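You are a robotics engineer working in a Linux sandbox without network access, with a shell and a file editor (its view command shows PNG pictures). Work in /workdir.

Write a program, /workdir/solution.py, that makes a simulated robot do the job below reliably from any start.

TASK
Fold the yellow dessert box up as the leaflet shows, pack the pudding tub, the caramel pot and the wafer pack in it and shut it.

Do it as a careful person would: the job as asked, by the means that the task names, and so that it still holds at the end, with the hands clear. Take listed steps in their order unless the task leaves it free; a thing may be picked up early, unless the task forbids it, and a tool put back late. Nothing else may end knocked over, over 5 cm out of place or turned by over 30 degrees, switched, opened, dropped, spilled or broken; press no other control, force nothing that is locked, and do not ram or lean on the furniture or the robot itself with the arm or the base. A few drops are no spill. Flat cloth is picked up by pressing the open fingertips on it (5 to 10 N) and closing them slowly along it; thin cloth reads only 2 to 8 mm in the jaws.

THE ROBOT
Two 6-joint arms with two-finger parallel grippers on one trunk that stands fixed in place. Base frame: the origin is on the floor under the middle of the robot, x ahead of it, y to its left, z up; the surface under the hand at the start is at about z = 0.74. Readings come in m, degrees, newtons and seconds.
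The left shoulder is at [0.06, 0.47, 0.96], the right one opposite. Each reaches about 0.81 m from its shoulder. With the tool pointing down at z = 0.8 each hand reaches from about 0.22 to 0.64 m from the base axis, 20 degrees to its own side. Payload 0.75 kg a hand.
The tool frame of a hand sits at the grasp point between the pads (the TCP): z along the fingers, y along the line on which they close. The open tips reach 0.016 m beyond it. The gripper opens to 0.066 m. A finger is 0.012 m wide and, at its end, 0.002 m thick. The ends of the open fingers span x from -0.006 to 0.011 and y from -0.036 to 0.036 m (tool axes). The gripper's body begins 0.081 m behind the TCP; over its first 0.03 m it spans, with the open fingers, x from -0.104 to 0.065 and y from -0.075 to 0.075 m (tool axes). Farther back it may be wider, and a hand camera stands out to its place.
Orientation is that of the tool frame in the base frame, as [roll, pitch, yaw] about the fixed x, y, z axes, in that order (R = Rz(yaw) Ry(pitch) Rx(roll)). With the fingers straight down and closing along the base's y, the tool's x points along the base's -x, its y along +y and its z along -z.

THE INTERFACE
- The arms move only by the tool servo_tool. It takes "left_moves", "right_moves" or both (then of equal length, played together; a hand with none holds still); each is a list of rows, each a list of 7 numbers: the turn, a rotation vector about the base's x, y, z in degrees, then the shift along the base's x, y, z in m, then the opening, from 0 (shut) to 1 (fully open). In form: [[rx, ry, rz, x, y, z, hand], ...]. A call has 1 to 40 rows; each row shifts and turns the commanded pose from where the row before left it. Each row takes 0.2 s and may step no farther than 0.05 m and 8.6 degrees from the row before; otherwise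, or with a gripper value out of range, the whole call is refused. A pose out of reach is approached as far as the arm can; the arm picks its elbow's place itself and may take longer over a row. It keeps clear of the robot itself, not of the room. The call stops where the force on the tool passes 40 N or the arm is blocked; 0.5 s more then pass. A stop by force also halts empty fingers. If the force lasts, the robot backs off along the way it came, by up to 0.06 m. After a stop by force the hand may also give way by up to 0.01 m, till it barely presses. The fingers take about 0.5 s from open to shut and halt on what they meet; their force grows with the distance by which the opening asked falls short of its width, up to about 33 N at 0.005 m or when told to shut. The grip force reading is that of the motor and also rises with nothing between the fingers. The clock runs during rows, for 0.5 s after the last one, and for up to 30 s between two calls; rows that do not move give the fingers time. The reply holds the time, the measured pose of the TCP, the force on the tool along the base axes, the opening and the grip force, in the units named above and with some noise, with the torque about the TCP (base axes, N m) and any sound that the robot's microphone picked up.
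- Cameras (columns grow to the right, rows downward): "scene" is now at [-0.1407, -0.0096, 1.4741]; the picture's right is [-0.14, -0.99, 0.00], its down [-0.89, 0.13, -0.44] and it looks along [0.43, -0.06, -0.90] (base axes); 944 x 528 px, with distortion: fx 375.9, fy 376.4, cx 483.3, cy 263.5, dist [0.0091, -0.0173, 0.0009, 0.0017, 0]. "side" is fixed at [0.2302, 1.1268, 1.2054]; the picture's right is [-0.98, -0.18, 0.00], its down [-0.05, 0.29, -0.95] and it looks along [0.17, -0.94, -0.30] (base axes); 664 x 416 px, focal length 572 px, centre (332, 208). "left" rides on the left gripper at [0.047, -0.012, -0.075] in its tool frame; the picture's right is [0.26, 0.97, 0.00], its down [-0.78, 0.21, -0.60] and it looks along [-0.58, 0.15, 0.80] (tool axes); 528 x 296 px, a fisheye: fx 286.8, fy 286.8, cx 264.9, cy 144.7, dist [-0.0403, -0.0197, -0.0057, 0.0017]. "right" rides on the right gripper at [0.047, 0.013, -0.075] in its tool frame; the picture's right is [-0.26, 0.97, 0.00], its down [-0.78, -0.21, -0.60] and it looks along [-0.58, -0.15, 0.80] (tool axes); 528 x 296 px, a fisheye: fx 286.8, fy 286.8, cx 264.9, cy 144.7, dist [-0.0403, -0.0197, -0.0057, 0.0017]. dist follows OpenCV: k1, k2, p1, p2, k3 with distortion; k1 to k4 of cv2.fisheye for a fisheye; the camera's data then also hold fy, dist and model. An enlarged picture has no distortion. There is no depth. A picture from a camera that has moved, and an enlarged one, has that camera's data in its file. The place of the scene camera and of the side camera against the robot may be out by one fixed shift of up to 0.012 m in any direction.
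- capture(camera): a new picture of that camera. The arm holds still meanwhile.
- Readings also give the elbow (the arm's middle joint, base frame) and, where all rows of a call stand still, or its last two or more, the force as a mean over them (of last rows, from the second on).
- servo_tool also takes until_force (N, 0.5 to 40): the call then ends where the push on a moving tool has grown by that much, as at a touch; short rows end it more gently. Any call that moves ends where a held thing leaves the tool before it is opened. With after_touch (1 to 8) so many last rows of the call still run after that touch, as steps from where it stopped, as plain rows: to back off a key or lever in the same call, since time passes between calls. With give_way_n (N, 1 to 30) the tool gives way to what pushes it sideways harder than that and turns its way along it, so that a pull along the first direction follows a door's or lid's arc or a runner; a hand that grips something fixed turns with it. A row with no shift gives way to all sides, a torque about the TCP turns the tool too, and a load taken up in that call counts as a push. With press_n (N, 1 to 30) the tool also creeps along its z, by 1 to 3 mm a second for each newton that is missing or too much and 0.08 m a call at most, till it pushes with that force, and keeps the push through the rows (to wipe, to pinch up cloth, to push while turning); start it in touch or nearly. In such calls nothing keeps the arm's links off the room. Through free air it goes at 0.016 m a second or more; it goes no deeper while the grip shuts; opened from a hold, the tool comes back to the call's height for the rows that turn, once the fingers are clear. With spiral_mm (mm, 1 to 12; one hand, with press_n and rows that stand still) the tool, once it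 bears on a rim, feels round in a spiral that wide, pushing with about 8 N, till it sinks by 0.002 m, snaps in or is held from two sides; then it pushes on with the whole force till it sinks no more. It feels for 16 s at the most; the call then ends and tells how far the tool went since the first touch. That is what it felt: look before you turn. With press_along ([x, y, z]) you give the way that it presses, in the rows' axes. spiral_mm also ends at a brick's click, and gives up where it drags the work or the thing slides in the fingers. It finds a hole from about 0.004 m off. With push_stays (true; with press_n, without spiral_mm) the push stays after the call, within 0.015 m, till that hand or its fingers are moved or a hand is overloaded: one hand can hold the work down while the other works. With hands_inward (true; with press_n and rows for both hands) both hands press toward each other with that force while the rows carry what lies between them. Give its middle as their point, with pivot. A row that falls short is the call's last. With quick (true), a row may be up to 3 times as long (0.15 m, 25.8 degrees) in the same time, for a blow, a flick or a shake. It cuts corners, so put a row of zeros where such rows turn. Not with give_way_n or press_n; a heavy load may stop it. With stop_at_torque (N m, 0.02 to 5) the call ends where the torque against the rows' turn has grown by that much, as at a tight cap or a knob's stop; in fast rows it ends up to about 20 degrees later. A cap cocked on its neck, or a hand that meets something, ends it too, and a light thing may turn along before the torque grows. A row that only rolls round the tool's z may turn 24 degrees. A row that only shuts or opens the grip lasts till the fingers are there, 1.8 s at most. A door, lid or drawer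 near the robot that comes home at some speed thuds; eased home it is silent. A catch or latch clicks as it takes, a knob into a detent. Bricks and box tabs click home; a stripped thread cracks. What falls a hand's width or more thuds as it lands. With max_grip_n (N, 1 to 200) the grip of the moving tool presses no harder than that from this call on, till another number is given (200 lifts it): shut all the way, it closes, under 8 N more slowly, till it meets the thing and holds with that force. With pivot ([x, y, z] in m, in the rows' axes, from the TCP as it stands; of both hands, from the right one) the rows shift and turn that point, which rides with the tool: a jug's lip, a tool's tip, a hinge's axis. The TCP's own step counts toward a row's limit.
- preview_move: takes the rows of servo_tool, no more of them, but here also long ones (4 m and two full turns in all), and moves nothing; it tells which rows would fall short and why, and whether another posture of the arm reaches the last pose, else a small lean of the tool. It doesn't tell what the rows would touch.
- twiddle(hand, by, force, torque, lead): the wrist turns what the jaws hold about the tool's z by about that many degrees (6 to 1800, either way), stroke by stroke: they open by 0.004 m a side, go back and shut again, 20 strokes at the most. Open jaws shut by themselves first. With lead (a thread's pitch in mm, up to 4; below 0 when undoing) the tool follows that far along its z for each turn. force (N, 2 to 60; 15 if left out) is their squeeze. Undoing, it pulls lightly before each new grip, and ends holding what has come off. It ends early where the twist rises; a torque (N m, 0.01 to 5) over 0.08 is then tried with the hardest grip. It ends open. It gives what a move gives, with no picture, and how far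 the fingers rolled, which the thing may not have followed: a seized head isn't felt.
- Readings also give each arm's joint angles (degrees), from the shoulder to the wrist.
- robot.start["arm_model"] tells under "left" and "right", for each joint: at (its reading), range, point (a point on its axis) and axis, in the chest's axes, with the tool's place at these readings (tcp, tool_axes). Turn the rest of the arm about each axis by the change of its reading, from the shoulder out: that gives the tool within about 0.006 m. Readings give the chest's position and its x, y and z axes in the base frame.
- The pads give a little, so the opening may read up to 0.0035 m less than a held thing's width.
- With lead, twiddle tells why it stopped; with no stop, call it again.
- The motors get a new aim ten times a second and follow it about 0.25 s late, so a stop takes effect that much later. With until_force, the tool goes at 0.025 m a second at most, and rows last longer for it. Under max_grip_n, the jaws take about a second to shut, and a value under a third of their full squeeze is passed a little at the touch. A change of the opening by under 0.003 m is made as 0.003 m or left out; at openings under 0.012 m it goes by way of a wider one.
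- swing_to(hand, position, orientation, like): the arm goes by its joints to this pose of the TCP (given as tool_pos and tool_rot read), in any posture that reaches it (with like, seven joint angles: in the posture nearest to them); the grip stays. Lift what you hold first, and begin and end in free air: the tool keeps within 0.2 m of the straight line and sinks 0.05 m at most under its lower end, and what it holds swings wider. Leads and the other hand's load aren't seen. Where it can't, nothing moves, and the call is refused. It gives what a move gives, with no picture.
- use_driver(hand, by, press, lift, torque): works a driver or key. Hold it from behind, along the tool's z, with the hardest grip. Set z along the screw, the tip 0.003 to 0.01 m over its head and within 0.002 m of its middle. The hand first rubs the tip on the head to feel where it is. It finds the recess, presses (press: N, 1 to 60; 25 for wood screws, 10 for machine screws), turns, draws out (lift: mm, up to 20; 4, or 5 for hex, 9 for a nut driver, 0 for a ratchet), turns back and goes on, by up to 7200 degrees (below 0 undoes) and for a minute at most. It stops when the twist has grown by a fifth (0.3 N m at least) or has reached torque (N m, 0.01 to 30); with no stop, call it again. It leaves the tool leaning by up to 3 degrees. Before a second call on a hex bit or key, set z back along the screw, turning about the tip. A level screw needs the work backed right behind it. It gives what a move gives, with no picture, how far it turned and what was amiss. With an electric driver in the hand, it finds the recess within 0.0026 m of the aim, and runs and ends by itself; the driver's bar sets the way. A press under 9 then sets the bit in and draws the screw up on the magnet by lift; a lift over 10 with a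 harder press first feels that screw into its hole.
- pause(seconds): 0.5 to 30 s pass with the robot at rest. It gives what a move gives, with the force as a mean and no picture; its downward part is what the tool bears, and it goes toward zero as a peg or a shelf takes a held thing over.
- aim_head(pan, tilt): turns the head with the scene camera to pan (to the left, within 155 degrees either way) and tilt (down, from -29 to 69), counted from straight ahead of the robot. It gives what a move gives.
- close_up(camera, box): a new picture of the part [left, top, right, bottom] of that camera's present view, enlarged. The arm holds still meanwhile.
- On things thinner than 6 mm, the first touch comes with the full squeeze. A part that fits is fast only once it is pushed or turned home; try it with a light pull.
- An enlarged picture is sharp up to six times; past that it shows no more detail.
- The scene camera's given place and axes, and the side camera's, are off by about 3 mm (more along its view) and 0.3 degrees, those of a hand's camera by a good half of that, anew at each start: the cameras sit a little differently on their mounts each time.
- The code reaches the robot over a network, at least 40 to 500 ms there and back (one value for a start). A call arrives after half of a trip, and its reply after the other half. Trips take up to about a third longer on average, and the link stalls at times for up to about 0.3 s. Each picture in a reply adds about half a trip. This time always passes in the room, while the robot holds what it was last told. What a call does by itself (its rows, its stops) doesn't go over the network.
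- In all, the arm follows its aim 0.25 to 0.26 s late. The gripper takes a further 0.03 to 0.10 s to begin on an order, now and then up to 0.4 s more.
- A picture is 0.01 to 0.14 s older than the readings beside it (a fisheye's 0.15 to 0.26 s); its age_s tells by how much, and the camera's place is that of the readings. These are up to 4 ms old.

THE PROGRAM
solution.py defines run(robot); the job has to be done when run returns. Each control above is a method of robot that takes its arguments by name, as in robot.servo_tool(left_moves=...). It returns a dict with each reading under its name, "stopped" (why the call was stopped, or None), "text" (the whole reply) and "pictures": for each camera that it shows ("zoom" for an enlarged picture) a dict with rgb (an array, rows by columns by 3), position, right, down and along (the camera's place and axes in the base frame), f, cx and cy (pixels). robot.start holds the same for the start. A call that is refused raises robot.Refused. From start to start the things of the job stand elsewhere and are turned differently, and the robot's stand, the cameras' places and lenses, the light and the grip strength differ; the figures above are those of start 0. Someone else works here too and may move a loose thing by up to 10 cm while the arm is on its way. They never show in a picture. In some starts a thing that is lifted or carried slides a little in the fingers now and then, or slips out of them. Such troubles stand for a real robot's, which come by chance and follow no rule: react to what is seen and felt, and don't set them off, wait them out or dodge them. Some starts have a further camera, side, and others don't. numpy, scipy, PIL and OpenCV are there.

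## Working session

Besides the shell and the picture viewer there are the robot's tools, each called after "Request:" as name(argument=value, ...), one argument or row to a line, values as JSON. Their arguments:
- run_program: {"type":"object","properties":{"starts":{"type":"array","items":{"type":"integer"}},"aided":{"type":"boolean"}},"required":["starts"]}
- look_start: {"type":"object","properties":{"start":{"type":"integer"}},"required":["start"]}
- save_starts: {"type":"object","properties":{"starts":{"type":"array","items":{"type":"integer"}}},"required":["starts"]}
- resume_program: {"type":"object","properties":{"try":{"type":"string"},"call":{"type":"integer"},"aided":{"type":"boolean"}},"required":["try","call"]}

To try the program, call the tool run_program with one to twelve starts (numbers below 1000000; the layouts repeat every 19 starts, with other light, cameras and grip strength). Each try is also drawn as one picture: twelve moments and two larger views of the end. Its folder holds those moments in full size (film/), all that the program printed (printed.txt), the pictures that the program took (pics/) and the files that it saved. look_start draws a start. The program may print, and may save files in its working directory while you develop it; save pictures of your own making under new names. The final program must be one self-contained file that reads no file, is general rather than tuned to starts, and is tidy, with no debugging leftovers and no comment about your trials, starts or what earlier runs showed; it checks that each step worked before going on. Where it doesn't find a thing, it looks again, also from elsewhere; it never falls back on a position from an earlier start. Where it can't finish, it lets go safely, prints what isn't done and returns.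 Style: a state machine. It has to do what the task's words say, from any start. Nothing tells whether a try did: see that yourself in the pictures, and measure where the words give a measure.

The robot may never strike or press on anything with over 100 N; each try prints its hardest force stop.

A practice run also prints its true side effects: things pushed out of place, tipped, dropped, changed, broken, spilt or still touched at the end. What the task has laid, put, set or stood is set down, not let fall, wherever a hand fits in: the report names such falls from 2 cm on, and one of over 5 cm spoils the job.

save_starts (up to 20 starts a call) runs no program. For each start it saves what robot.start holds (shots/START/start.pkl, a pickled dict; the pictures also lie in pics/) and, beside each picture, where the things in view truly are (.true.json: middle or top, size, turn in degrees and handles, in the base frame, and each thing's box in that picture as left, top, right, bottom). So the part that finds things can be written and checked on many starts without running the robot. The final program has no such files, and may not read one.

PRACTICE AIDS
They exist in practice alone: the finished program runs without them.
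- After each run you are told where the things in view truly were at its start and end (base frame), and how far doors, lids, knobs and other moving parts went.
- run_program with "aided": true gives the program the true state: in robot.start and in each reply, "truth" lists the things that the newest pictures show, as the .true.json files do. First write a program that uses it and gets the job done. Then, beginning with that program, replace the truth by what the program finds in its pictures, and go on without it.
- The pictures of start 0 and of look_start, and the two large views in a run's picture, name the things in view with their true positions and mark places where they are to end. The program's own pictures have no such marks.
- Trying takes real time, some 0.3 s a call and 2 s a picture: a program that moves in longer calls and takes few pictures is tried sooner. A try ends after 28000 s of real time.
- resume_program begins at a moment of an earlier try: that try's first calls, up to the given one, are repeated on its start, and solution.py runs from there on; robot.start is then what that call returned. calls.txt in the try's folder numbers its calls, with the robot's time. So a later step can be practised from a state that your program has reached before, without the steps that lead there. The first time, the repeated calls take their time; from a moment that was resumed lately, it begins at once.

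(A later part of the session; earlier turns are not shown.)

```bash
cd /workdir/dev; cat eyes.py; cat carry.py
```

```text
class Eyes(Rig):
    """The robot with what it knows of the things in front of it."""

    def __init__(self, robot):
        super().__init__(robot)
        self.calibration, self.scene = Calibration(), None
        self.box, self.board, self.table_end, self.goods = None, None, None, {}
        self.loose = []

    def picture(self, camera):
        return View(self.call('capture', camera=camera)['pictures'][camera])

    def hand_picture(self, arm):
        view = self.picture(arm.name)
        view.joints = self.joints(arm) - arm.offset
        return view.moved(*arm.camera(view.joints, arm.errors))

    def close_up(self, points, corrected=True):
        """An enlarged picture from the scene camera that shows all these points."""
        error = self.calibration.errors('scene')
        pixels = self.scene.nudged(error).project(points)
        part = np.r_[np.maximum(pixels.min(0) - 8, 0), np.minimum(pixels.max(0) + 8, self.scene.size)]
        view = View(self.call('close_up', camera='scene', box=part.tolist())['pictures']['zoom'])
        return view.nudged(error) if corrected else view

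    def search_blank(self):
        for pan, tilt in (0, 54), (-25, 50), (25, 50), (0, 40):
            self.call('aim_head', pan=pan, tilt=tilt)
            self.scene = self.picture('scene')
            self.box = find_blank(self.scene)
            if self.box:
                return
        raise Setback('the flat box is nowhere to be seen')

    def calibrate(self):
        """Let all three cameras look at the flat blank, and learn from it where they and the hands truly are."""
        shots = [(None, self.close_up(self.box.corners(), corrected=False))]
        for arm in self.left, self.right:
            for pose in viewpoints(arm, self.box, View(self.robot.start['pictures'][arm.name])):
                self.go(arm, pose, wait=6)
                shots.append((arm, self.hand_picture(arm)))
            park(self, arm)
        self.box = self.calibration.refine(self.box, shots)
        for arm in self.left, self.right:
            arm.correct(self.calibration.errors(arm.name))

    def look_at_board(self):
        """Find the board, and how far beyond its left end the table goes."""
        self.scene = self.picture('scene')
        view = self.scene.nudged(self.calibration.errors('scene'))
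        xs, ys = self.box.x + np.arange(-0.12, 0.12, 0.008), self.box.y + np.arange(-0.3, 0.2, 0.008)
        board = find_solid(view, BOARD, xs, ys, np.arange(-8, 9, 2), lambda xy: np.full(len(xy), TABLE_TOP))
        if board.score < 0.5:
            raise Setback('the board is not to be seen')
        self.board, beyond, R = board, BOARD_HALF[1] + np.arange(0.045, 0.3, 0.004), turn(Z, board.yaw)
        points = level_grid(np.arange(-0.15, 0.15, 0.005), beyond, 0) @ R.T + board.foot
        edge = np.percentile(edge_strength(view, edge_field(view, 1.5), points, R[:, 0]), 40, axis=0)
        self.table_end = beyond[np.argmax(edge > min(0.3, 0.8 * edge.max()))]

    def on_board(self, xy):
        """A place along the board's own axes."""
        return (xy[..., :2] - self.board.foot[:2]) @ turn(Z, self.board.yaw)[:2, :2]

    def floor(self, xy, margin=0):
        return np.where((np.abs(self.on_board(xy)) < BOARD_HALF + margin).all(-1), BOARD_TOP, TABLE_TOP)

    def look_at_box(self):
        """Measure where the box is and how far its loose creases are bent."""
        for margin in 0.01, 0.04, 0.1:
            corners = self.box.corners()
            view = self.close_up(np.vstack([corners + margin * d for d in (X, -X, Y, -Y)]))
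            self.box, misfit = fit_box(view, self.box, self.loose)
            if misfit[0] < 0.03 and view.sees(view.project(self.box.corners())).all():
                return
        if misfit[0] > 0.07:
            raise Setback('the box does not look as it should')

    def find(self, view, name, xs, ys, floor, lying=False):
        solid = GOODS[name]
        yaws = np.arange(0, 360, 30) if lying else [0] if solid.round else np.arange(0, 180, 15)
        return find_solid(view, solid, xs, ys, yaws, floor, lying)

    def find_again(self, view, name, reach=0.016):
        """A thing near the place where it was seen last, or None."""
        last, span = self.goods[name], np.arange(-reach, reach + 0.001, 0.004)
        place = self.find(view, name, last.foot[0] + span, last.foot[1] + span, lambda xy: np.full(len(xy), last.foot[2]), last.lying)
        return place if place.score > min(0.6, 0.85 * last.score) else None

    def find_anywhere(self, view, name, xs, ys):
        """A thing in the tray or around it, standing or lying, or None."""
        areas = [(xs, ys, self.floor, 0.6)]
        if self.box.bends['rim'] > 45:
            inside = self.box.x + np.arange(-0.072, 0.073, 0.004), self.box.y + np.arange(-0.048, 0.045, 0.004)
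            areas.insert(0, (*inside, lambda xy: np.full(len(xy), BOARD_TOP + 0.003), 0.42))
        for xs, ys, floor, needed in areas:
            place = self.find(view, name, xs, ys, floor)
            if GOODS[name].round and place.score < 0.68:
                place = max(place, self.find(view, name, xs, ys, floor, lying=True), key=lambda p: p.score - 0.08 * p.lying)
            if place.score > needed:
                return place
        return None

    def look_at_goods(self):
        """Find the three things, with the left hand's camera if the scene camera doesn't show one."""
        x, y, _ = self.board.foot
        xs, ys = np.arange(x - 0.22, x + 0.22, 0.004), np.arange(self.box.y - 0.07, y + self.table_end, 0.004)
        view = self.close_up(np.vstack([level_grid(xs[[0, -1]], ys[[0, -1]], z).reshape(-1, 3) for z in (TABLE_TOP, BOARD_TOP + 0.04)]))
        found = {name: name in self.goods and self.find_again(view, name) or self.find_anywhere(view, name, xs, ys) for name in GOODS}
        for y in np.linspace(max(ys[0], 0), ys[-1], 3):
            if all(found.values()):
                break
            self.go(self.left, dict(p=np.array([0.38, y + 0.08, 0.98]), R=leaning(-X, Y, 15)), wait=6)
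            view = self.hand_picture(self.left)
            found = {name: place or self.find_anywhere(view, name, xs, ys) for name, place in found.items()}
        park(self, self.left)
        self.goods = {name: place for name, place in found.items() if place}


SLOTS = {'wafer pack': (47, -8), 'caramel pot': (-1, -22), 'pudding tub': (-51, -2)}


def hand_points(gap):
    """Points on the fingers and on the body of a hand, in its tool frame."""
    fingers = [(0.0025 + x * min(0.0055 + 0.34 * d, 0.027), s * (gap / 2 + y * min(0.002 + 0.37 * d, 0.021)), 0.016 - d)
               for d in np.arange(0, 0.09, 0.006) for x in (-1, -0.5, 0, 0.5, 1) for y in (0, 1) for s in (-1, 1)]
    blocks = (((-0.03, 0.035), (-0.075, 0.075), (-0.102, -0.081)), ((-0.104, -0.03), (-0.024, 0.024), (-0.15, -0.095)),
              ((0.035, 0.065), (-0.03, 0.03), (-0.1, -0.066)))
    body = [p for block in blocks for p in itertools.product(*(np.linspace(a, b, int((b - a) / 0.012) + 2) for a, b in block))]
    return np.array(fingers + body)


class Transfer:
    """Moving one of the three things with the left hand."""

    def __init__(self, rig, name):
        self.rig, self.arm, self.name = rig, rig.left, name
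        self.solid, self.place = GOODS[name], rig.goods[name]
        self.obstacles = np.vstack([rig.box.surface()] + [GOODS[other].surface(place) for other, place in rig.goods.items() if other != name])
        self.tree = cKDTree(self.obstacles)
        stance, self.lift = self.solid.stance(self.place.lying)
        self.righting = turn(Z, self.place.yaw) @ stance.T @ turn(Z, -self.place.yaw)
        self.hands = {gap: hand_points(gap) for gap in (min(self.solid.width + more, FULL_GAP) for more in (0.026, 0.014))}
        self.grip_point = tip() - 0.006 * Z * self.place.lying
        self.grip_height = self.solid.height / 2 if self.place.lying else 0.009

    def taking(self, R, foot=None, **more):
        foot = self.place.foot if foot is None else foot
        return at(foot + (self.lift if self.place.lying else self.grip_height) * Z, R, self.grip_point, **more)

    def putting(self, R, foot, **more):
        return at(foot + self.grip_height * Z, R, self.grip_point, **more)

    def clearance(self, pose, gap):
        points = self.hands[gap] @ pose['R'].T + pose['p']
        ground = np.where(points[:, 0] < 0.205, 0.845, self.rig.floor(points, 0.006))
        return min(self.tree.query(points[points[:, 2] > ground + 0.012], distance_upper_bound=0.012)[0].min(), 0.012,
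                   0.012 * ((points[:, 2] - ground).min() > 0.002))

    def joints(self, pose, near=None):
        """The joint angles for a pose if it is well within reach, else None."""
        chain = self.arm.chain
        if chain.slack(pose['p'], pose['R']) < 0.008:
            return None
        q, miss = chain.posture(pose['p'], pose['R']) if near is None else chain.solve(pose['p'], pose['R'], near, 100)
        return q if miss < 1e-4 and abs(q[5]) < 2.9 and abs(q[3]) < 1.6 and 0.35 < q[4] < 2.1 else None

    def grasps(self, choices):
        """Of the choices (cost, tool axes, anything), those that the hand has room and reach for, the best first."""
        choices = [(cost + 600 * max(0.04 - self.arm.chain.slack(**self.taking(R)), 0), R, more) for cost, R, more in choices]
        rated = [(cost + 4000 * (0.012 - room) + 500 * (FULL_GAP - gap), R, gap, more) for cost, R, more in choices for gap in self.hands
                 if (room := self.clearance(self.taking(R), gap)) > 0.004]
        for _, R, gap, more in sorted(rated, key=lambda r: r[0]):
            if (q := self.joints(self.taking(R))) is not None:
                yield R, gap, q, more

    def spots(self):
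        """Free places on the board or the table beyond the room that the folding takes, the nearest first."""
        rig, radius = self.rig, self.solid.radius
        spots = level_grid(np.arange(0.29, 0.56, 0.01), np.arange(rig.room() + radius + 0.012, 0.42, 0.01), 0).reshape(-1, 3)
        spots[:, 2], local = rig.floor(spots), rig.on_board(spots)
        outside = (np.abs(local) - BOARD_HALF).max(1)
        firm = (outside < -radius - 0.005) | ((local[:, 1] > BOARD_HALF[1] + 0.055) & (np.abs(local[:, 0]) < BOARD_HALF[0] - 0.02))
        free = cKDTree(self.obstacles[:, :2]).query(spots[:, :2])[0]
        brink = rig.table_end - local[:, 1]
        cost = np.linalg.norm(spots - self.place.foot, axis=1) + 0.03 * (outside > 0)
        cost += 3 * np.maximum(radius + 0.04 - free, 0) + 10 * np.maximum(radius + 0.02 - brink, 0)
        good = firm & (brink > 0.033) & (free > radius + 0.02)
        return spots[good][cost[good].argsort()]

    def set_aside(self):
        """Stand the thing on a free spot; False if there is no way to."""
        yaw, choices = self.place.yaw, []
        for closing in range(0, 360, 15) if self.solid.round and not self.place.lying else (yaw + 90, yaw - 90):
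            for lean in (45, 38, 52) if self.place.lying else (0, 12, -12, 24, -24, 34, -34):
                towards = turn(Z, yaw if self.place.lying else closing + 90) @ X
                choices.append((abs(lean - 45 * self.place.lying), leaning(turn(Z, closing) @ X, towards, lean), None))
        spots = self.spots()
        for R, gap, q, _ in itertools.islice(self.grasps(choices), 6):
            for spot, swivel in itertools.product(np.vstack([spots[:5], spots[5:150:5]]), (0, -30, 30, -60, 60, -90, 90)):
                end = self.putting(turn(Z, swivel) @ self.righting @ R, spot)
                if self.clearance(end, min(self.hands)) > 0.01 and self.joints(end, q) is not None:
                    self.move(R, gap, spot, end['R'])
                    return True
        return False

    def pack(self):
        """Stand the thing in its place in the tray; False if there is no way to."""
        if self.place.lying:
            return False
        box, choices = self.rig.box, []
        foot = box.at(*SLOTS[self.name], 3)
        for flip in 1, -1:
            R = leaning(box.along(0, flip), box.along(-1, 0), 8) if self.solid.round else leaning(box.along(-flip, 0), box.along(0, 1), 10)
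            if self.joints(self.putting(R, foot)) is not None:
                swivels = range(-90, 91, 15) if self.solid.round else [(self.place.yaw - box.yaw) % 180 + k for k in (-270, -90, 90)]
                choices += [(abs(swivel) / 10 + 3 * (flip < 0), turn(Z, swivel) @ R, R) for swivel in swivels if abs(swivel) < 150]
        for R, gap, q, R_end in self.grasps(choices):
            if self.joints(self.putting(R_end, foot), q) is not None:
                self.move(R, gap, foot, R_end)
                return True
        return False

    def move(self, R, gap, foot, R_end):
        self.take(R, gap)
        origin, R = self.place.foot, self.arm.R
        try:
            self.carry(origin, foot, R_end)
        except Setback:
            if self.holds():
                self.carry(self.arm.p + self.arm.R @ self.grip_point - self.grip_height * Z, origin, R)
            raise
        finally:
            self.release()
        self.rig.goods[self.name] = self.place._replace(foot=foot, lying=False, yaw=self.place.yaw + np.degrees(log_rot(R_end @ R.T)[2]))

    def holds(self):
        return self.solid.width - 0.013 < self.rig.gap(self.arm) < self.solid.width + 0.004

    def take(self, R, gap):
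        """Look once more from just above the thing, and take it by its sides."""
        rig, arm = self.rig, self.arm
        over = self.height_near(self.place.foot, self.place.foot[2] + self.lift + self.solid.radius) - self.place.foot[2] + 0.015
        rig.go(arm, self.taking(R, self.place.foot + over * Z + 0.012 * R[:, 0], gap=FULL_GAP), height=0.12, wait=4)
        seen = rig.find_again(rig.hand_picture(arm), self.name, 0.012)
        if not seen or np.linalg.norm(seen.foot - self.place.foot) > 0.012:
            del rig.goods[self.name]
            raise Setback(f'the {self.name} is no longer where it was')
        if not self.solid.round:
            R = turn(Z, (seen.yaw - self.place.yaw + 90) % 180 - 90) @ R
        self.place = seen
        rig.move(arm, self.taking(R, seen.foot + (over - 0.012) * Z, gap=gap))
        rig.settle(arm)
        rig.move(arm, self.taking(R), step=0.012)
        rig.settle(arm, within=0.0015)
        rig.move(arm, dict(gap=0, rows=1), wait=4, max_grip_n=5)
        arm.load = self.name

    def height_near(self, point, least):
        near = np.linalg.norm((self.obstacles - point)[:, :2], axis=1) < self.solid.radius + 0.035
        return self.obstacles[near, 2].max(initial=least)

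    def carry(self, start, end, R_end):
        """Carry the thing as low as what stands along the way allows, and set it down."""
        rig, arm, R = self.rig, self.arm, self.arm.R
        if not self.holds():
            raise Setback(f'the fingers missed the {self.name}')
        shares, swivel = np.linspace(0, 1, int(np.linalg.norm(end - start) / 0.02) + 2), log_rot(R_end @ R.T)
        feet = start + shares[:, None] * (end - start)
        heights = [self.height_near(foot, rig.floor(foot, 0.06)) + 0.012 + 0.02 * self.place.lying for foot in feet]
        feet[:, 2] = [max(heights[max(i - 1, 0):i + 2]) for i in range(len(feet))]
        rig.move(arm, *[self.putting(exp_rot(swivel * t) @ R, foot) for t, foot in zip(shares, feet)], step=0.022)
        rig.settle(arm)
        rig.move(arm, self.putting(R_end, end - 0.001 * Z), step=0.01, wait=1)
        rig.settle(arm, within=0.002, tries=2)

    def release(self):
        arm = self.arm
        arm.load = None
        self.rig.move(arm, dict(gap=self.solid.width + 0.009, rows=1), dict(rows=4), dict(p=arm.p - 0.03 * arm.R[:, 2], step=0.012))
```

```bash
cd /workdir/dev; cat job.py
```

```text
class GiveUp(Exception):
    """A step has failed too often."""


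SIDES = [('side', NEAR), ('side', FAR)]
FRONT_EARS = [('front ear', FAR), ('front ear', NEAR)]
BACK_EARS = [('back ear', FAR), ('back ear', NEAR)]
WINGS = [('wing', NEAR), ('wing', FAR)]


class Job(Eyes):
    """The state machine. A state judges by the last look whether its step is done, and then returns the next state.
    Otherwise it acts and returns nothing: the hands let go, the robot looks, and the same state judges again."""

    def __init__(self, robot):
        super().__init__(robot)
        self.state, self.interrupted = 'survey', None
        self.tries, self.reviewed, self.calibrations = collections.Counter(), False, 0

    def work(self):
        try:
            while self.state != 'done':
                self.step()
            print('The box is folded, packed and shut.')
        except GiveUp as reason:
            print(f'Not done: {self.state.replace("_", " ")} and all that follows ({reason}).')
            with contextlib.suppress(Setback):
                self.withdraw()

    def step(self):
        try:
            if not self.reviewed:
                self.review()
            if self.state in self.NEED_ROOM and self.in_the_way():
                self.state, self.interrupted = 'clear_space', self.state
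            self.reviewed = False
            following = getattr(self, self.state)()
            if following:
                self.state, self.reviewed = following, True
        except Setback as setback:
            print(f'{self.state}: {setback}')
            self.attempt('recover', 25)

    def attempt(self, what, limit=4):
        """Count a try at something, and tell how many went before it."""
        self.tries[what] += 1
        if self.tries[what] > limit:
            raise GiveUp(f'{limit} tries to {what} were not enough')
        return self.tries[what] - 1

    def withdraw(self):
        with contextlib.suppress(Setback):
            let_go(self, self.left, self.right)
        park(self, self.left, self.right)

    def review(self):
        self.withdraw()
        if self.board:
            self.look_at_box()
            if self.state in ('clear_space', 'pack', *self.NEED_ROOM):
                self.look_at_goods()

    def slack_creases(self, creases, least):
        return [crease for crease in creases if self.box.bends[crease] < least]

    def middle(self, y):
        """The x of the board's middle line at a y."""
        return self.board.foot[0] - np.tan(np.radians(self.board.yaw)) * (y - self.board.foot[1])

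    def is_at(self, goal, dx, dy, turned=5):
        return abs(self.box.x - goal.x) < dx and abs(self.box.y - goal.y) < dy and abs(self.box.yaw - goal.yaw) < turned

    def station(self, x, y):
        """The box at a working place, but farther off if the board is, and then farther left to stay in the left hand's reach."""
        farther = max(self.middle(y) - 0.465, 0)
        return Box(x + farther, y + 0.9 * farther, 0, self.box.bends)

    def back_station(self):
        return Box(max(0.41, self.middle(-0.07) - 0.08), -0.067, 1, self.box.bends)

    def room(self):
        """The y up to which the folding takes room."""
        return self.station(0.4, -0.022).y + 0.21

    def in_the_way(self):
        return [name for name, place in self.goods.items() if GOODS[name].surface(place)[:, 1].min() < self.room()]

    def set_aside(self, names):
        """Set one of these things aside, or else the thing that stands closest to them."""
        others = sorted(set(self.goods) - set(names), key=lambda other: np.linalg.norm(self.goods[other].foot - self.goods[names[0]].foot))
        if not any(Transfer(self, name).set_aside() for name in [*names, *others[:1]]):
            raise Setback(f'there is no way to take the {names[0]}')

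    # The states, in their order.

    NEED_ROOM = 'overhang', 'bring_front_near', 'fold_front_ears', 'raise_front_wall', 'bring_tray_near'

    def survey(self):
        if self.board:
            return 'clear_space'
        self.attempt('find the box')
        self.search_blank()
        self.calibrate()
        self.look_at_board()
        self.look_at_goods()

    def clear_space(self):
        if not self.in_the_way():
            return self.interrupted or 'overhang'
        self.attempt('clear space', 12)
        self.set_aside(sorted(self.in_the_way(), key=lambda name: -self.goods[name].foot[1]))

    def overhanging(self):
        """The side that can be reached from below when it sticks out over the board's edge."""
        return NEAR if self.middle(-0.075) > 0.418 else FAR

    def overhang(self):
        middle = self.middle(-0.075)
        x = np.clip(0.405, middle - 0.058, middle - 0.04) if self.overhanging() == NEAR else middle + 0.04
        goal = Box(x, -0.075 - 1.2 * max(x - 0.405, 0), self.board.yaw, self.box.bends)
        if self.is_at(goal, 0.007, 0.014, 3) and abs(self.on_board(self.box.at(0, 0))[0]) > 0.034:
            return 'calibrate_again'
        self.attempt('slide the blank over the edge', 6)
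        drag(self, self.right, goal, -10, 15)

    def calibrate_again(self):
        if self.loose:
            return 'prime_side'
        self.attempt('calibrate', 3)
        self.calibrate()
        self.look_at_board()
        self.loose = list(SIDES)

    def prime_side(self):
        s = -self.overhanging()
        if self.box.bends['side', s] > 5:
            return 'fold_sides'
        if abs(self.on_board(self.box.at(0, 0))[0]) < 0.031:
            return 'overhang'
        prime_side(self, s, 38 + 5 * self.attempt('bend a side up'))

    def fold_sides(self):
        self.loose = SIDES + FRONT_EARS + BACK_EARS
        sides = self.slack_creases(SIDES, 66)
        if not sides:
            return 'fold_back_ears'
        s = self.overhanging() if len(sides) > 1 else sides[0][1]
        more = 3 * self.attempt(f'fold side {s}')
        hold(self, self.left, -20, 40, 28)
        fold_side(self, s, (10 if s == NEAR else 15) + more)

    def fold_back_ears(self):
        if not (ears := self.slack_creases(BACK_EARS, 64)):
            return 'bring_front_near'
        self.attempt('fold the back ears')
        hold(self, self.left, -20, 40, 28)
        for ear in ears:
            fold_ear(self, self.right, ear, 15, 3)

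    def bring_front_near(self):
        goal = self.station(0.4, -0.022)
        if self.is_at(goal, 0.008, 0.01):
            return 'fold_front_ears'
        self.attempt('slide the blank to the left', 6)
        drag(self, self.right, goal, -10, 15)

    def fold_front_ears(self):
        if not (ears := self.slack_creases(FRONT_EARS, 64)):
            return 'stand_far_side'
        squeeze = 2 + self.attempt('fold the front ears')
        hold(self, self.right, 0, -38, 26, towards=(0, -1))
        for ear in ears:
            fold_ear(self, self.left, ear, 22 if ear[1] == FAR else 15, squeeze)

    def stand_far_side(self):
        if self.box.bends['side', FAR] > 72 or self.tries['stand the far side up']:
            return 'raise_front_wall'
        self.attempt('stand the far side up')
        hold(self, self.right, 0, -38, 26, towards=(0, -1))
        grip_side(self, self.left, FAR, 25)

    def raise_front_wall(self):
        self.loose = SIDES + FRONT_EARS + BACK_EARS + ['front', 'rim', 'inner']
        if self.box.bends['front'] > 28:
            return 'roll_front_wall'
        self.attempt('raise the front wall')
        raise_front(self)

    def is_rolled(self):
        return self.box.bends['front'] > 76 and self.box.bends['rim'] + self.box.bends['inner'] > 150

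    def roll_front_wall(self):
        if self.is_rolled():
            return 'seat_tabs'
        self.attempt('roll the inner wall')
        self.heard = ''
        roll_front(self)

    def seat_tabs(self):
        if not self.is_rolled():
            return 'roll_front_wall'
        if self.heard.count('click') > 1 or self.tries['seat the tabs'] > 1:
            self.box.bends.update({'front': 90, 'rim': 85, 'inner': 95, **dict.fromkeys(SIDES + FRONT_EARS, 90)})
            self.loose = BACK_EARS + ['back', 'lid']
            return 'bring_back_near'
        press_rim(self, 20, 15 + 6 * self.attempt('seat the tabs'))

    def bring_back_near(self):
        if self.is_at(self.back_station(), 0.012, 0.015, 4):
            return 'fold_wings' if self.box.bends['back'] + self.box.bends['lid'] > 18 else 'square_back_ears'
        self.attempt('slide the tray to the right', 12)
        slide_tray(self, self.back_station())

    def square_back_ears(self):
        """An ear that stands out over the back wall would jam it."""
        ears = self.slack_creases(BACK_EARS, 87)
        if not ears or self.tries['square the back ears'] > self.tries['raise the back wall']:
            return 'raise_back_wall'
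        self.attempt('square the back ears', 5)
        press_rim(self, 35, 15)
        for ear in ears:
            fold_ear(self, self.right, ear, 15, 4)

    def raise_back_wall(self):
        if self.box.bends['back'] > 18:
            return 'bring_back_near'
        if self.slack_creases(BACK_EARS, 87) and self.tries['square the back ears'] <= self.tries['raise the back wall']:
            return 'square_back_ears'
        self.attempt('raise the back wall')
        raise_back(self)

    def fold_wings(self):
        self.loose = ['back', 'lid', 'flap', *WINGS]
        if not (wings := self.slack_creases(WINGS, 80)):
            return 'fold_flap'
        if not self.is_at(self.back_station(), 0.015, 0.025):
            return 'bring_back_near'
        s = wings[0][1]
        tried = self.attempt(f'fold wing {s}', 7)
        hold(self, self.left, 0, -12, 22, towards=(0, 1), force=22, gap=0.06)
        if self.box.bends['wing', s] < 40:
            turn_wing(self, s)
        else:
            pinch_wing(self, s, 2 + 3 * min(tried, 3))

    def fold_flap(self):
        if self.box.bends['flap'] > 46:
            return 'bring_tray_near'
        fold_flap(self, 112 + 5 * self.attempt('fold the flap'))

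    def bring_tray_near(self):
        goal = self.station(0.39, -0.005)
        if self.is_at(goal, 0.01, 0.01, 6):
            return 'pack'
        self.attempt('slide the tray to the left', 6)
        slide_tray(self, goal)

    def is_packed(self, name):
        place = self.goods[name]
        extent = np.abs(self.box.measure(GOODS[name].surface(place))[:, :2]).max(0)
        return not place.lying and (extent < (84, 52)).all() and np.linalg.norm(self.box.measure(place.foot)[:2] - SLOTS[name]) < 12

    def pack(self):
        for name in GOODS:
            if name not in self.goods:
                raise Setback(f'the {name} is nowhere to be seen')
            if not self.is_packed(name):
                self.attempt(f'pack the {name}', 6)
                if not Transfer(self, name).pack():
                    self.set_aside([name])
                return None
        return 'shut_lid'

    def is_tucked(self):
        """Only a flap that is behind the front wall holds the lid this low."""
        return self.box.bends['back'] > 78 and self.box.bends['back'] + self.box.bends['lid'] > 160

    def shut_lid(self):
        self.loose = ['back', 'lid', 'flap']
        if self.is_tucked():
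            return 'press_lid_home'
        if not self.is_at(goal := self.station(0.39, -0.005), 0.02, 0.02, 8) and self.box.bends['back'] + self.box.bends['lid'] < 100:
            self.attempt('slide the tray back')
            return slide_tray(self, goal)
        self.attempt('shut the lid')
        press_rim(self, 35, 10)
        raise_lid(self)
        self.move(self.left, dict(force=0 * Z, rows=2), dict(p=self.left.p + 0.04 * Y + 0.025 * Z))
        park(self, self.left)
        self.look_at_box()
        if self.box.bends['back'] < 80 or (self.pose(self.right)[0] - self.right.p)[2] > 0.012:
            raise Setback('the fingers did not get astride of the lid')
        tuck_flap(self)
        press_lid(self, 15)

    def press_lid_home(self):
        if not self.is_tucked():
            return 'shut_lid'
        if lid_is_flush(self.close_up(self.box.corners()), self.box):
            return 'done'
        press_lid(self, min(15 + 3 * self.attempt('press the lid home', 8), 24))


def run(robot):
    Job(robot).work()
```

```bash
cd /workdir/dev; cat act.py
```

```text
def park(rig, *arms):
    """Take hands that touch nothing out of the way and out of the picture."""
    height = rig.box.corners()[:, 2].max() - BOARD_TOP + 0.05 if rig.box else 0.15
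    ways = {}
    for arm in arms:
        if not arm.parked:
            arm.trim = np.zeros(6)
            rest = dict(p=np.array([0.32, 0.45 * arm.side, 0.95]), R=leaning(-arm.side * X))
            ways[arm] = rig.travel(arm, rest, max(height, 0.1))
    if ways:
        rig.together(ways, quick=True, max_grip_n=200)
    for arm in ways:
        if arm.adrift:
            rig.regain(arm)
        arm.parked = True


def let_go(rig, *arms):
    """Ease off, open what is shut, and draw back along the fingers."""
    ways = {arm: [dict(force=0 * Z, rows=2), dict(gap=max(arm.gap, 0.03), rows=1 if arm.gap > 0.03 else 4), dict(p=arm.p - 0.045 * arm.R[:, 2])]
            for arm in arms if not arm.parked}
    if ways:
        rig.together(ways)


def reaching(arm, place, leant):
    """Tool axes with as little more lean as it takes to reach a place."""
    for more in range(0, 16, 2):
        if arm.chain.slack(**at(place, leant(more))) > 0.02:
            break
    return leant(more)


def hold(rig, arm, u, v, lean, towards=None, closing=None, force=20, gap=0.0, height=3):
    """Press on the box from above with both fingertips."""
    box = rig.box
    place = box.at(u, v, height)
    towards = box.along(*towards) if towards else unit((arm.chain.points[0] - place) * [1, 1, 0])
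    R = reaching(arm, place, lambda more: leaning(box.along(*(closing or (-arm.side, 0))), towards, lean + more))
    rig.go(arm, at(place + 0.015 * Z, R, gap=gap))
    rig.settle(arm, within=0.003)
    rig.move(arm, at(place, R, step=0.008), dict(force=-force * Z))


def drag(rig, arm, goal, v, lean):
    """Slide the box over the board under two fingertips."""
    hold(rig, arm, 0, v, lean, towards=(0, arm.side), force=6, gap=0.06)
    T = turn(Z, goal.yaw - rig.box.yaw)
    p = goal.at(0, 0) + T @ (arm.p - rig.box.at(0, 0))
    rig.move(arm, dict(force=2 * unit(p - arm.p) - 6 * Z), dict(p=p, R=T @ arm.R, step=0.011), wait=2)
    rig.box = goal


class Hook:
    """The outer finger of an open hand, as a hook under a cut edge that turns about a crease."""

    def __init__(self, rig, arm, crease, edge, tilt=12, lean=10):
        self.rig, self.arm, self.edge = rig, arm, edge
        point, axis = rig.box.on('base', *PANELS[crease][1]), unit(rig.box.along(*HINGES[crease][1]))
        self.pivot = point + axis * ((edge - point) @ axis)
        spoke = edge - self.pivot
        self.out, self.length = unit(spoke * [1, 1, 0]), np.linalg.norm(spoke)
        self.start = np.degrees(np.arcsin(spoke[2] / self.length))
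        across = axis * np.sign(axis @ (arm.chain.points[0] - edge))
        tilt = min(tilt, np.interp(edge[0], [0.245, 0.275, 0.3], [2, 15, 35]))
        R = reaching(arm, edge - 0.025 * self.out,
                     lambda more: turn(np.cross(Z, self.out), tilt - more / 3) @ leaning(np.cross(Z, across), across, lean + more))
        roll = max(abs(arm.chain.posture(self.pivot + self.length * unit(self.out + k * Z), R)[0][5]) for k in (0, 1, 2, 9))
        self.R = R @ turn(Z, 180) if roll > np.radians(170) else R
        self.corner = tip(np.sign(self.R[:, 1] @ self.out)) - 0.004 * np.sign(self.R[2, 0]) * min(lean / 10, 1) * X
        self.depth, self.push, self.arc = 0, 0, []

    def at(self, point, share=1, **more):
        """The waypoint with a point on the pad, a share of the hook's depth up from the tip."""
        return at(point, self.R, self.corner - share * self.depth * Z, **more)

    def catch(self, push, lowest, depth=0.012):
        """Come down outside the edge, no lower than lowest over the board, and bear on it."""
        self.depth, self.push = min(depth, self.edge[2] - BOARD_TOP - lowest), push
        self.rig.go(self.arm, self.at(self.edge + 0.012 * (self.out - self.R[:, 2]), 0, gap=FULL_GAP))
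        self.rig.settle(self.arm, within=0.0015)
        self.rig.move(self.arm, self.at(self.edge + 0.01 * self.out, step=0.008, force=-2 * Z),
                      self.at(self.edge, force=-Z - push * self.out, rows=3), dict(rows=1))

    def swing(self, top, pace, moment=0.1, press=0):
        """Take the edge up to an angle; toward the upright the finger goes over to the outer face."""
        for angle in np.linspace(self.start, top, int((top - self.start) / pace) + 2)[1:]:
            c, s, over = np.cos(np.radians(angle)), np.sin(np.radians(angle)), np.interp(angle, [60, 90], [0, 1])
            radial, normal, r = c * self.out + s * Z, c * Z - s * self.out, self.length - 0.012 * over
            force = moment / r * min((angle - self.start) / 15, 1) * normal - np.interp(angle, [30, 60], [self.push, 0]) * radial
            self.arc.append(self.at(self.pivot + r * radial - 0.0015 * over * normal, 1 - over, force=force, rows=1))
        self.rig.move(self.arm, *self.arc, *[dict(force=press * normal)] * (press > 0), wait=2)
        if press:
            self.rig.move(self.arm, dict(force=normal), *self.arc[-2:-7:-1])

    def leave(self, rise):
        p = self.arm.p
        self.rig.move(self.arm, dict(p=p + 0.012 * self.out + rise * Z, force=0 * Z, rows=3), dict(p=p + 0.03 * self.out + 0.045 * Z))


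def prime_side(rig, s, top):
    """Pin one side down and lift the whole blank by the opposite, overhanging one: the pinned side keeps a slant."""
    if s == FAR:
        hold(rig, rig.right, 118, -133, 0, closing=(0, 1), gap=0.064)
        hook = Hook(rig, rig.left, ('side', s), rig.box.on(('side', -s), -139.7, 30), lean=12)
    else:
        hold(rig, rig.left, -118, 45, 10, towards=(0, 1), closing=(0, 1), gap=0.064)
        hook = Hook(rig, rig.right, ('side', s), rig.box.on(('side', -s), 139.7, -45), lean=25)
    hook.catch(1.7, -0.012)
    hook.swing(top, 4, moment=0.25)
    rig.move(hook.arm, *hook.arc[-2::-1], hook.at(hook.edge, force=0 * Z))
    hook.leave(0)
    rig.box.bends['side', s] = 9


def fold_side(rig, s, press):
    """Fold a side far over, so that it springs back to about upright."""
    edge = rig.box.on(('side', s), s * 139.7, -38)
    hook = Hook(rig, rig.right, ('side', s), edge, lean=10 if s == NEAR else 20)
    hook.catch(1.7, 0 if rig.floor(edge, 0.002) == BOARD_TOP else -0.008)
    hook.swing(150, 8, press=press)
    hook.leave(0.03)
    rig.box.bends['side', s] = 80


def fold_ear(rig, arm, ear, lean, squeeze):
    """Sweep an ear round with the outer finger, held low, and squeeze it toward its side."""
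    box, s, out = rig.box, ear[1], PANELS[ear][2][1]
    R = leaning(box.along(-out, 0), box.along(0, out), lean)
    outer = np.sign(R[:, 1] @ box.along(s, 0))

    def finger(u, v, gap, fu=0, fv=0, height=10, **more):
        return at(box.at(s * u, out * v, height), R, tip(outer, gap / 1000), gap=gap / 1000, force=box.along(s * fu, out * fv), **more)

    v = 104 if out > 0 else 101
    way = [(138, v, 66), (94, v, 50, -1), (76, v - 3, 44, -1.2)] if box.bends[ear] < 55 else [(62, 104, 44)]
    rig.go(arm, finger(*way[0], height=60))
    rig.settle(arm, within=0.003)
    rig.move(arm, *[finger(*point) for point in way], finger(62, 90, 44, -0.8, -0.8), finger(54, 70, 44, 0, -1), step=0.01)
    way = (55, 48, 36, 0.5, -1), (60, 40, 27, 0.8, -0.8), (66, 34, 18, 1, -0.7), (73, 31, 10, 1.5, -0.5)
    rig.move(arm, *[finger(*point) for point in way[:squeeze]], step=0.008, wait=2)
    rig.move(arm, finger(54, 40, 10, height=25, rows=3), finger(52, 50, 10, height=80, rows=3))
    box.bends[ear] = 68 + 5 * squeeze


def grip_side(rig, arm, s, lean=23):
    """Take a side by its faces, which stands it upright."""
    box, v = rig.box, 22 * arm.side
    R = leaning(box.along(-arm.side, 0), box.along(0, arm.side), lean)
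    rig.go(arm, at(box.at(s * 97, v + 3 * arm.side, 65), R, gap=0.05))
    rig.move(arm, at(box.at(s * 95, v, 20), R, step=0.015), at(box.at(s * 91.5, v, 20), R, gap=0, rows=4), wait=2)
    box.bends['side', s] = 90


def raise_front(rig):
    """Tilt the blank by its near side, hook the front edge, and swing the front wall up."""
    box, holder = rig.box, rig.right
    grip_side(rig, holder, NEAR)
    held = holder.p
    rig.move(holder, dict(p=held + box.along(0.003, 0, 0.04), step=0.008, force=box.along(0, 0.7)))
    hook = Hook(rig, rig.left, 'front', box.on('inner', 0, 168) + 0.0192 * Z, tilt=20, lean=0)
    hook.catch(1.9, 0.002)
    rig.move(holder, dict(p=held, step=0.008, force=box.along(0, 1.5)), dict(force=box.along(0, 1, -15)))
    hook.swing(100, 6)
    hook.leave(0.03)
    box.bends['front'] = 50


def roll_front(rig):
    """Stand the front wall up, roll the inner wall over the ears and pinch it against them."""
    box, arm = rig.box, rig.left
    grip_side(rig, rig.right, NEAR)
    rig.move(rig.right, dict(force=box.along(0, 1, -15)))

    def finger(v, height, gap, fv=0, fz=0, lean=0, up=0, side=-1, **more):
        R = leaning(box.along(0, 1), box.along(0, 1), lean)
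        local = tip(side, gap / 1000) - np.array([0, 0.4 * up + 2 * (up > 0), up]) / 1000
        return at(box.at(28, v, height), R, local, gap=gap / 1000, force=box.along(0, fv, fz), **more)

    angles = np.radians([20, 35, 50, 65, 80, 95])
    over = [finger(62 - 40 * s + 3 * c, 50 + 40 * c + 3 * s, gap, -2.3 * c * c, -2.8 * s, 14, rows=2)
            for c, s, gap in zip(np.cos(angles), np.sin(angles), (66, 66, 66, 62, 56, 51))]
    if box.bends['rim'] + box.bends['inner'] < 65:
        _, v, height = box.measure(box.on('inner', 0, 168))
        rig.go(arm, finger(v + 15, height, 0, lean=28, up=12), height=0.13)
        way = []
        for angle in np.linspace(np.degrees(np.arctan2(height, v - 66.6)), 90, 9):
            c, s, push = np.cos(np.radians(angle)), np.sin(np.radians(angle)), np.interp(angle, [30, 70], [1.5, 0])
            way.append(finger(66.6 + 101 * c + 1.5 * s, 101 * s, np.interp(angle, [45, 90], [0, 60]), -push * c - 0.5 * s, 0.5 * c - push * s,
                              np.interp(angle, [50, 90], [28, 12]), 12, rows=1 if way else 3))
        rig.move(arm, *way)
        rig.move(arm, *over[:3])
        rig.move(arm, *over[3:])
    else:
        rig.go(arm, finger(122, 60, 66, lean=42, side=1), height=0.13)
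        way = (112, 26, 66, 0), (92, 28, 66, -1.5), (78, 36, 66, -2.8), (68, 39, 66, -3.2)
        rig.move(arm, *[finger(*point, lean=42, side=1) for point in way], step=0.008, wait=3)
        rig.move(arm, finger(68, 39, 52, -3.2, lean=30, side=1, rows=4), finger(68, 38, 45, -3, lean=16, side=1, rows=5), wait=1)
    rig.move(arm, finger(25, 36, 46, 0, -2.5, 13, rows=2), finger(31, 24, 39, 0, -2, 10, rows=2), finger(39, 19, 29, 0, -1, 6, rows=2),
             finger(39, 3.5, 30, 0, -8, rows=5), wait=2)
    rig.move(arm, finger(39, 5, 30, rows=2), finger(54, 5, 14, rows=4), dict(rows=2), dict(finger(58.5, 8, 9, rows=2), gap=0))
    rig.move(arm, dict(rows=2), wait=5)
    box.bends.update({'front': 90, 'rim': 80, 'inner': 100, **{(part, s): 90 for part in ('side', 'front ear') for s in (NEAR, FAR)}})
    if 0.006 < rig.gap(arm) < 0.013:
        rig.move(arm, dict(rows=2), max_grip_n=6)
        seat_pinched_wall(rig)
    rig.move(arm, finger(38, 16, 60, rows=5), finger(38, 30, 60))


def seat_pinched_wall(rig):
    """While the left hand pinches the front wall, press its rim down with the right hand till the tabs click."""
    box, arm = rig.box, rig.right
    let_go(rig, arm)
    R = leaning(box.along(1, 0.8), box.along(-1, -0.9), 33)
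    rig.move(arm, at(box.at(-104, 10, 80), R, gap=0), at(box.at(-88, 62, 70), R), at(box.at(-72, 62, 64), R), step=0.015)
    rig.settle(arm, within=0.0015)
    rig.move(arm, at(box.at(-72, 62, 52), R, step=0.008))
    for force in 14, 20, 26:
        if rig.heard.count('click') < 2:
            rig.move(arm, dict(force=-force * Z), wait=2)
    rig.move(arm, dict(force=0 * Z, rows=3), at(box.at(-80, 55, 80), R))


def press_rim(rig, lean, force):
    """Press on the top of the front wall with both fingertips of the left hand."""
    box, arm = rig.box, rig.left
    R = leaning(box.along(-1, 0), box.along(0, 1), lean)
    corner = tip() - 0.004 * np.sign(R[2, 0]) * X
    rig.go(arm, at(box.at(0, 62, 70), R, corner, gap=0.06))
    rig.settle(arm, within=0.0015)
    rig.move(arm, at(box.at(0, 62, 51), R, corner, step=0.008), dict(force=-force * Z), wait=2)


def on_front_wall(box, u=-15, height=22, **more):
    return at(box.at(u, 63.3, height), leaning(box.along(0, 1), box.along(-1, 0), 20), **more)


def grip_front_wall(rig):
    rig.go(rig.left, on_front_wall(rig.box, -28, 65, gap=0.04))
    rig.move(rig.left, on_front_wall(rig.box, step=0.015), dict(gap=0, rows=3), wait=3)
    if not 0.005 < rig.gap(rig.left) < 0.016:
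        raise Setback('the fingers missed the front wall')


def slide_tray(rig, goal):
    grip_front_wall(rig)
    rig.move(rig.left, on_front_wall(goal, step=0.011), wait=2)
    rig.settle(rig.left, within=0.004, tries=1)
    rig.box = goal


def raise_back(rig):
    """Tip the tray by its front wall, hook the end of the flap, and swing the back wall up."""
    box, holder, grip = rig.box, rig.left, on_front_wall(rig.box)
    grip_front_wall(rig)
    edge, T = box.at(0, 68, 0), turn(box.along(-1, 0), 10)
    rig.move(holder, dict(p=edge + T @ (grip['p'] - edge), R=T @ grip['R'], rows=4))
    hook = Hook(rig, rig.right, 'back', box.on('flap', 15, -272) + 0.041 * Z, tilt=35, lean=0)
    hook.catch(0.8, 0.002, depth=0.024)
    rig.move(holder, dict(grip, rows=4), dict(force=-12 * Z))
    hook.swing(96, 4)
    rig.move(hook.arm, *[dict(point, force=point['force'] / 2) for point in hook.arc[:int(0.46 * len(hook.arc)):-1]])
    hook.leave(0.03)
    box.bends.update(back=33, lid=5)


def wing_jaws(box, s, roll, out, v, gap, flip=1, slant=0, **more):
    """The waypoint with the fingers along a wing's crease, rolled round it and so far out from it."""
    c, n = np.cos(np.radians(roll)), np.sin(np.radians(roll))
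    R = frame(box.along(s * c * slant, 1, n * slant, 'lid'), flip * box.along(-s * n, 0, c, 'lid'))
    return at(box.on('lid', s * (87.1 + out * c), v, out * n), R, gap=gap / 1000, **more)


def turn_wing(rig, s):
    """Turn a wing up by its faces; the lid is bent forward meanwhile, so that it stays steep."""
    box, arm, start = rig.box, rig.right, rig.box.bends['wing', s]
    rig.go(arm, wing_jaws(box, s, start, 24, -250, 60), height=0.2)
    rig.move(arm, dict(rows=2), wing_jaws(box, s, start, 23, -200, 60, step=0.015), dict(gap=0, rows=3), wait=2)
    shapes = [box.bent({'lid': lid}) for lid in np.linspace(box.bends['lid'], 44, 18)]
    rig.move(arm, *[wing_jaws(shape, s, roll, 23, -200, 0, rows=1) for shape, roll in zip(shapes, np.linspace(start, 112, 18))], wait=2)
    rig.move(arm, wing_jaws(shapes[-1], s, 95, 28, -200, 50, rows=4), wing_jaws(shapes[-1], s, 95, 40, -290, 50))
    box.bends.update({('wing', s): 55, 'lid': 20})


def pinch_wing(rig, s, ahead):
    """Take wing and lid from outside and pinch the fold flat. The lid is pushed some degrees ahead, so that it lies on its finger."""
    box, arm = rig.box, rig.right

    def jaws(roll, *place, pushed=0, **more):
        return wing_jaws(box.bent({'back': box.bends['back'] + pushed}), s, roll, *place, -s, 0.34 * (180 - roll) / 60, **more)

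    rig.go(arm, jaws(120, -18, -305, 66), height=0.2)
    rig.move(arm, dict(rows=2), jaws(120, -18, -260, 66), dict(rows=2), jaws(120, -14, -190, 66), step=0.012, wait=1)
    way = [jaws(180 - half, 33 * np.cos(np.radians(half)) - 12 + half / 9, -190, 66 * np.sin(np.radians(half)), pushed=ahead, rows=2)
           for half in np.linspace(60, 0, 11)]
    rig.move(arm, jaws(120, 6, -190, 66, pushed=ahead, rows=4), *way[:5], wait=1)
    rig.move(arm, *way[5:], wait=3)
    rig.move(arm, jaws(160, 18, -190, 28, pushed=ahead / 2, rows=3), jaws(135, 5, -190, 66, rows=4), jaws(135, -5, -300, 66), step=0.02)
    box.bends['wing', s] = 92


def fold_flap(rig, top):
    """Take the flap by its faces and bend it beyond square. The tray is free to slide and to rock meanwhile."""
    box, arm, start = rig.box, rig.right, rig.box.bends['flap']
    heel, rock = box.at(0, -66.6), max(box.bends['back'] + box.bends['lid'] - 40, 0)

    def jaws(flap, v, gap, **more):
        shape, T = box.bent({'flap': flap}), turn(box.along(1, 0), np.interp(flap, [60, top], [0, rock]))
        R = T @ frame(shape.along(0, 1, 0, 'flap'), shape.along(0, 0, 1, 'flap'))
        return at(heel + T @ (shape.on('flap', 0, v) - heel), R, gap=gap / 1000, **more)

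    rig.go(arm, jaws(start, -300, 60), height=0.2)
    rig.move(arm, jaws(start, -250, 60, step=0.015), dict(gap=0, rows=3), wait=2)
    rig.move(arm, *[jaws(flap, -250, 0, rows=1) for flap in np.linspace(start, top, 28)[1:]], wait=2)
    rig.move(arm, *[jaws(flap, -250, 0, rows=1) for flap in np.linspace(top, 62, 13)[1:]], wait=2)
    rig.move(arm, dict(gap=0.05, rows=4), jaws(62, -300, 50), step=0.015)
    box.bends['flap'] = 60


def straddle(box, lid, fv=0, fz=0, **more):
    """The waypoint with one fingertip behind the back wall and the other on the lid."""
    shape = box.bent({'back': 90, 'lid': lid})
    heel, crease, up = box.at(0, -68.3, 28), shape.on('lid', 0, -114.7, -1.5), shape.along(0, -1, 0, 'lid')
    k = (crease - heel) @ up
    toe = crease + up * (np.sqrt(k * k + FULL_GAP ** 2 - (crease - heel) @ (crease - heel)) - k)
    return at(heel, frame(np.cross(toe - heel, box.along(1, 0)), toe - heel), tip(-1), gap=FULL_GAP, force=box.along(0, fv, fz), **more)


def raise_lid(rig):
    """Push the lid up and half over, and end astride of its crease."""
    box, arm = rig.box, rig.right

    def finger(back, lid, v, w, lean, push=0, shift=(0, 0, 0), **more):
        shape = box.bent({'back': back, 'lid': lid})
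        R = leaning(box.along(0, 1), box.along(0, -1), lean)
        return at(shape.on('lid', 0, v, w) + box.along(*shift) / 1000, R, tip(1), gap=FULL_GAP, force=push * shape.along(0, 0, 1, 'lid'), **more)

    back, lid = box.bends['back'], box.bends['lid']
    more = np.clip(lid - 18, 0, 30)
    rig.go(arm, finger(back, lid, -238, 0, 35, shift=(0, -55, 70)), height=0.18)
    way = [finger(back, lid, -238, 0, 35, shift=(0, -35, 10)), finger(back, lid, -238, 0, 35, shift=(0, -16, -12))]
    for t in np.linspace(0, 1, 9):
        shape = back + t * (90 - back), lid + t * (28 + more - lid)
        way.append(finger(*shape, -224 + 30 * t * t, -3 - 8 * max(np.cos(np.radians(sum(shape))), 0), 35 - 0.7 * more * t, t))
    rig.move(arm, *way, step=0.012)
    rig.move(arm, finger(90, 28 + more, -165, -3, 34 - 0.5 * more, 1), finger(90, 28 + more, -146, -3, 36, 1), step=0.008, wait=2)
    behind = straddle(box, 36 + 0.7 * more, 1, -0.6)
    rig.move(arm, dict(behind, p=behind['p'] + box.along(0, -0.008, -0.004)), straddle(box, 48 + more / 3, 1.3, -1.4), step=0.005, wait=2)
    box.bends.update(back=90, lid=45 + more / 2)


def tuck_flap(rig):
    """Bend the flap under with both left fingertips, lower it behind the front wall and press the lid on."""
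    box, arm, holder = rig.box, rig.left, rig.right
    start, flap = box.bends['lid'], box.bends['flap']

    def fingers(lid, flap, w=-1.5, push=0, **more):
        shape = box.bent({'lid': lid, 'flap': flap})
        place = shape.on('flap', 0, -264, w)
        force = push * unit(shape.on('lid', 0, -114.7) - place) - 0.15 * push * Z
        return at(place, leaning(box.along(-1, 0), box.along(0, 1), 32), tip() - 0.005 * X, gap=0.05, force=force, **more)

    rig.go(arm, fingers(start, flap, -25))
    rig.settle(arm, within=0.0015)
    rig.move(arm, fingers(start, flap, step=0.008), wait=1)
    for lid, flap, push in (52, flap + 8, 1.5), (56, flap + 22, 2.5), (59, 98, 3), (63, 113, 3.3), (70, 113, 3.3), (75.5, 111, 3.2):
        lid = max(lid, min(start, 60))
        rig.together({arm: [fingers(lid, flap, push=push, rows=4)], holder: [straddle(box, lid - 3, 0.95 * push, rows=4)]}, wait=1)
        rig.settle(arm, holder, within=0.002, tries=2)
    rig.move(holder, straddle(box, 76, 4, -4, rows=3))
    arm.trim, holder.trim = np.zeros(6), np.zeros(6)
    rig.together({arm: [dict(p=arm.p + box.along(0, 0.025, 0.004), force=0 * Z, rows=5)], holder: [straddle(box, 78, 0.5, -5, rows=5)]}, wait=1)
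    rig.move(holder, straddle(box, 88, 0, -7, rows=5), wait=2)
    rig.move(arm, dict(p=arm.p + 0.03 * Z))
    box.bends.update(lid=90, flap=90)


def press_lid(rig, force):
    """Press the front of the lid home while the right hand leaves, and let go slowly, or it may spring up again."""
    arm = rig.left
    hold(rig, arm, 0, 42, 25, towards=(0, 1), force=force, gap=0.05, height=49)
    let_go(rig, rig.right)
    park(rig, rig.right)
    rig.move(arm, dict(force=0 * Z, rows=6), dict(rows=4), dict(p=arm.p + 0.012 * Z, rows=18))
    rig.box.bends.update(back=88, lid=93, flap=86)
```

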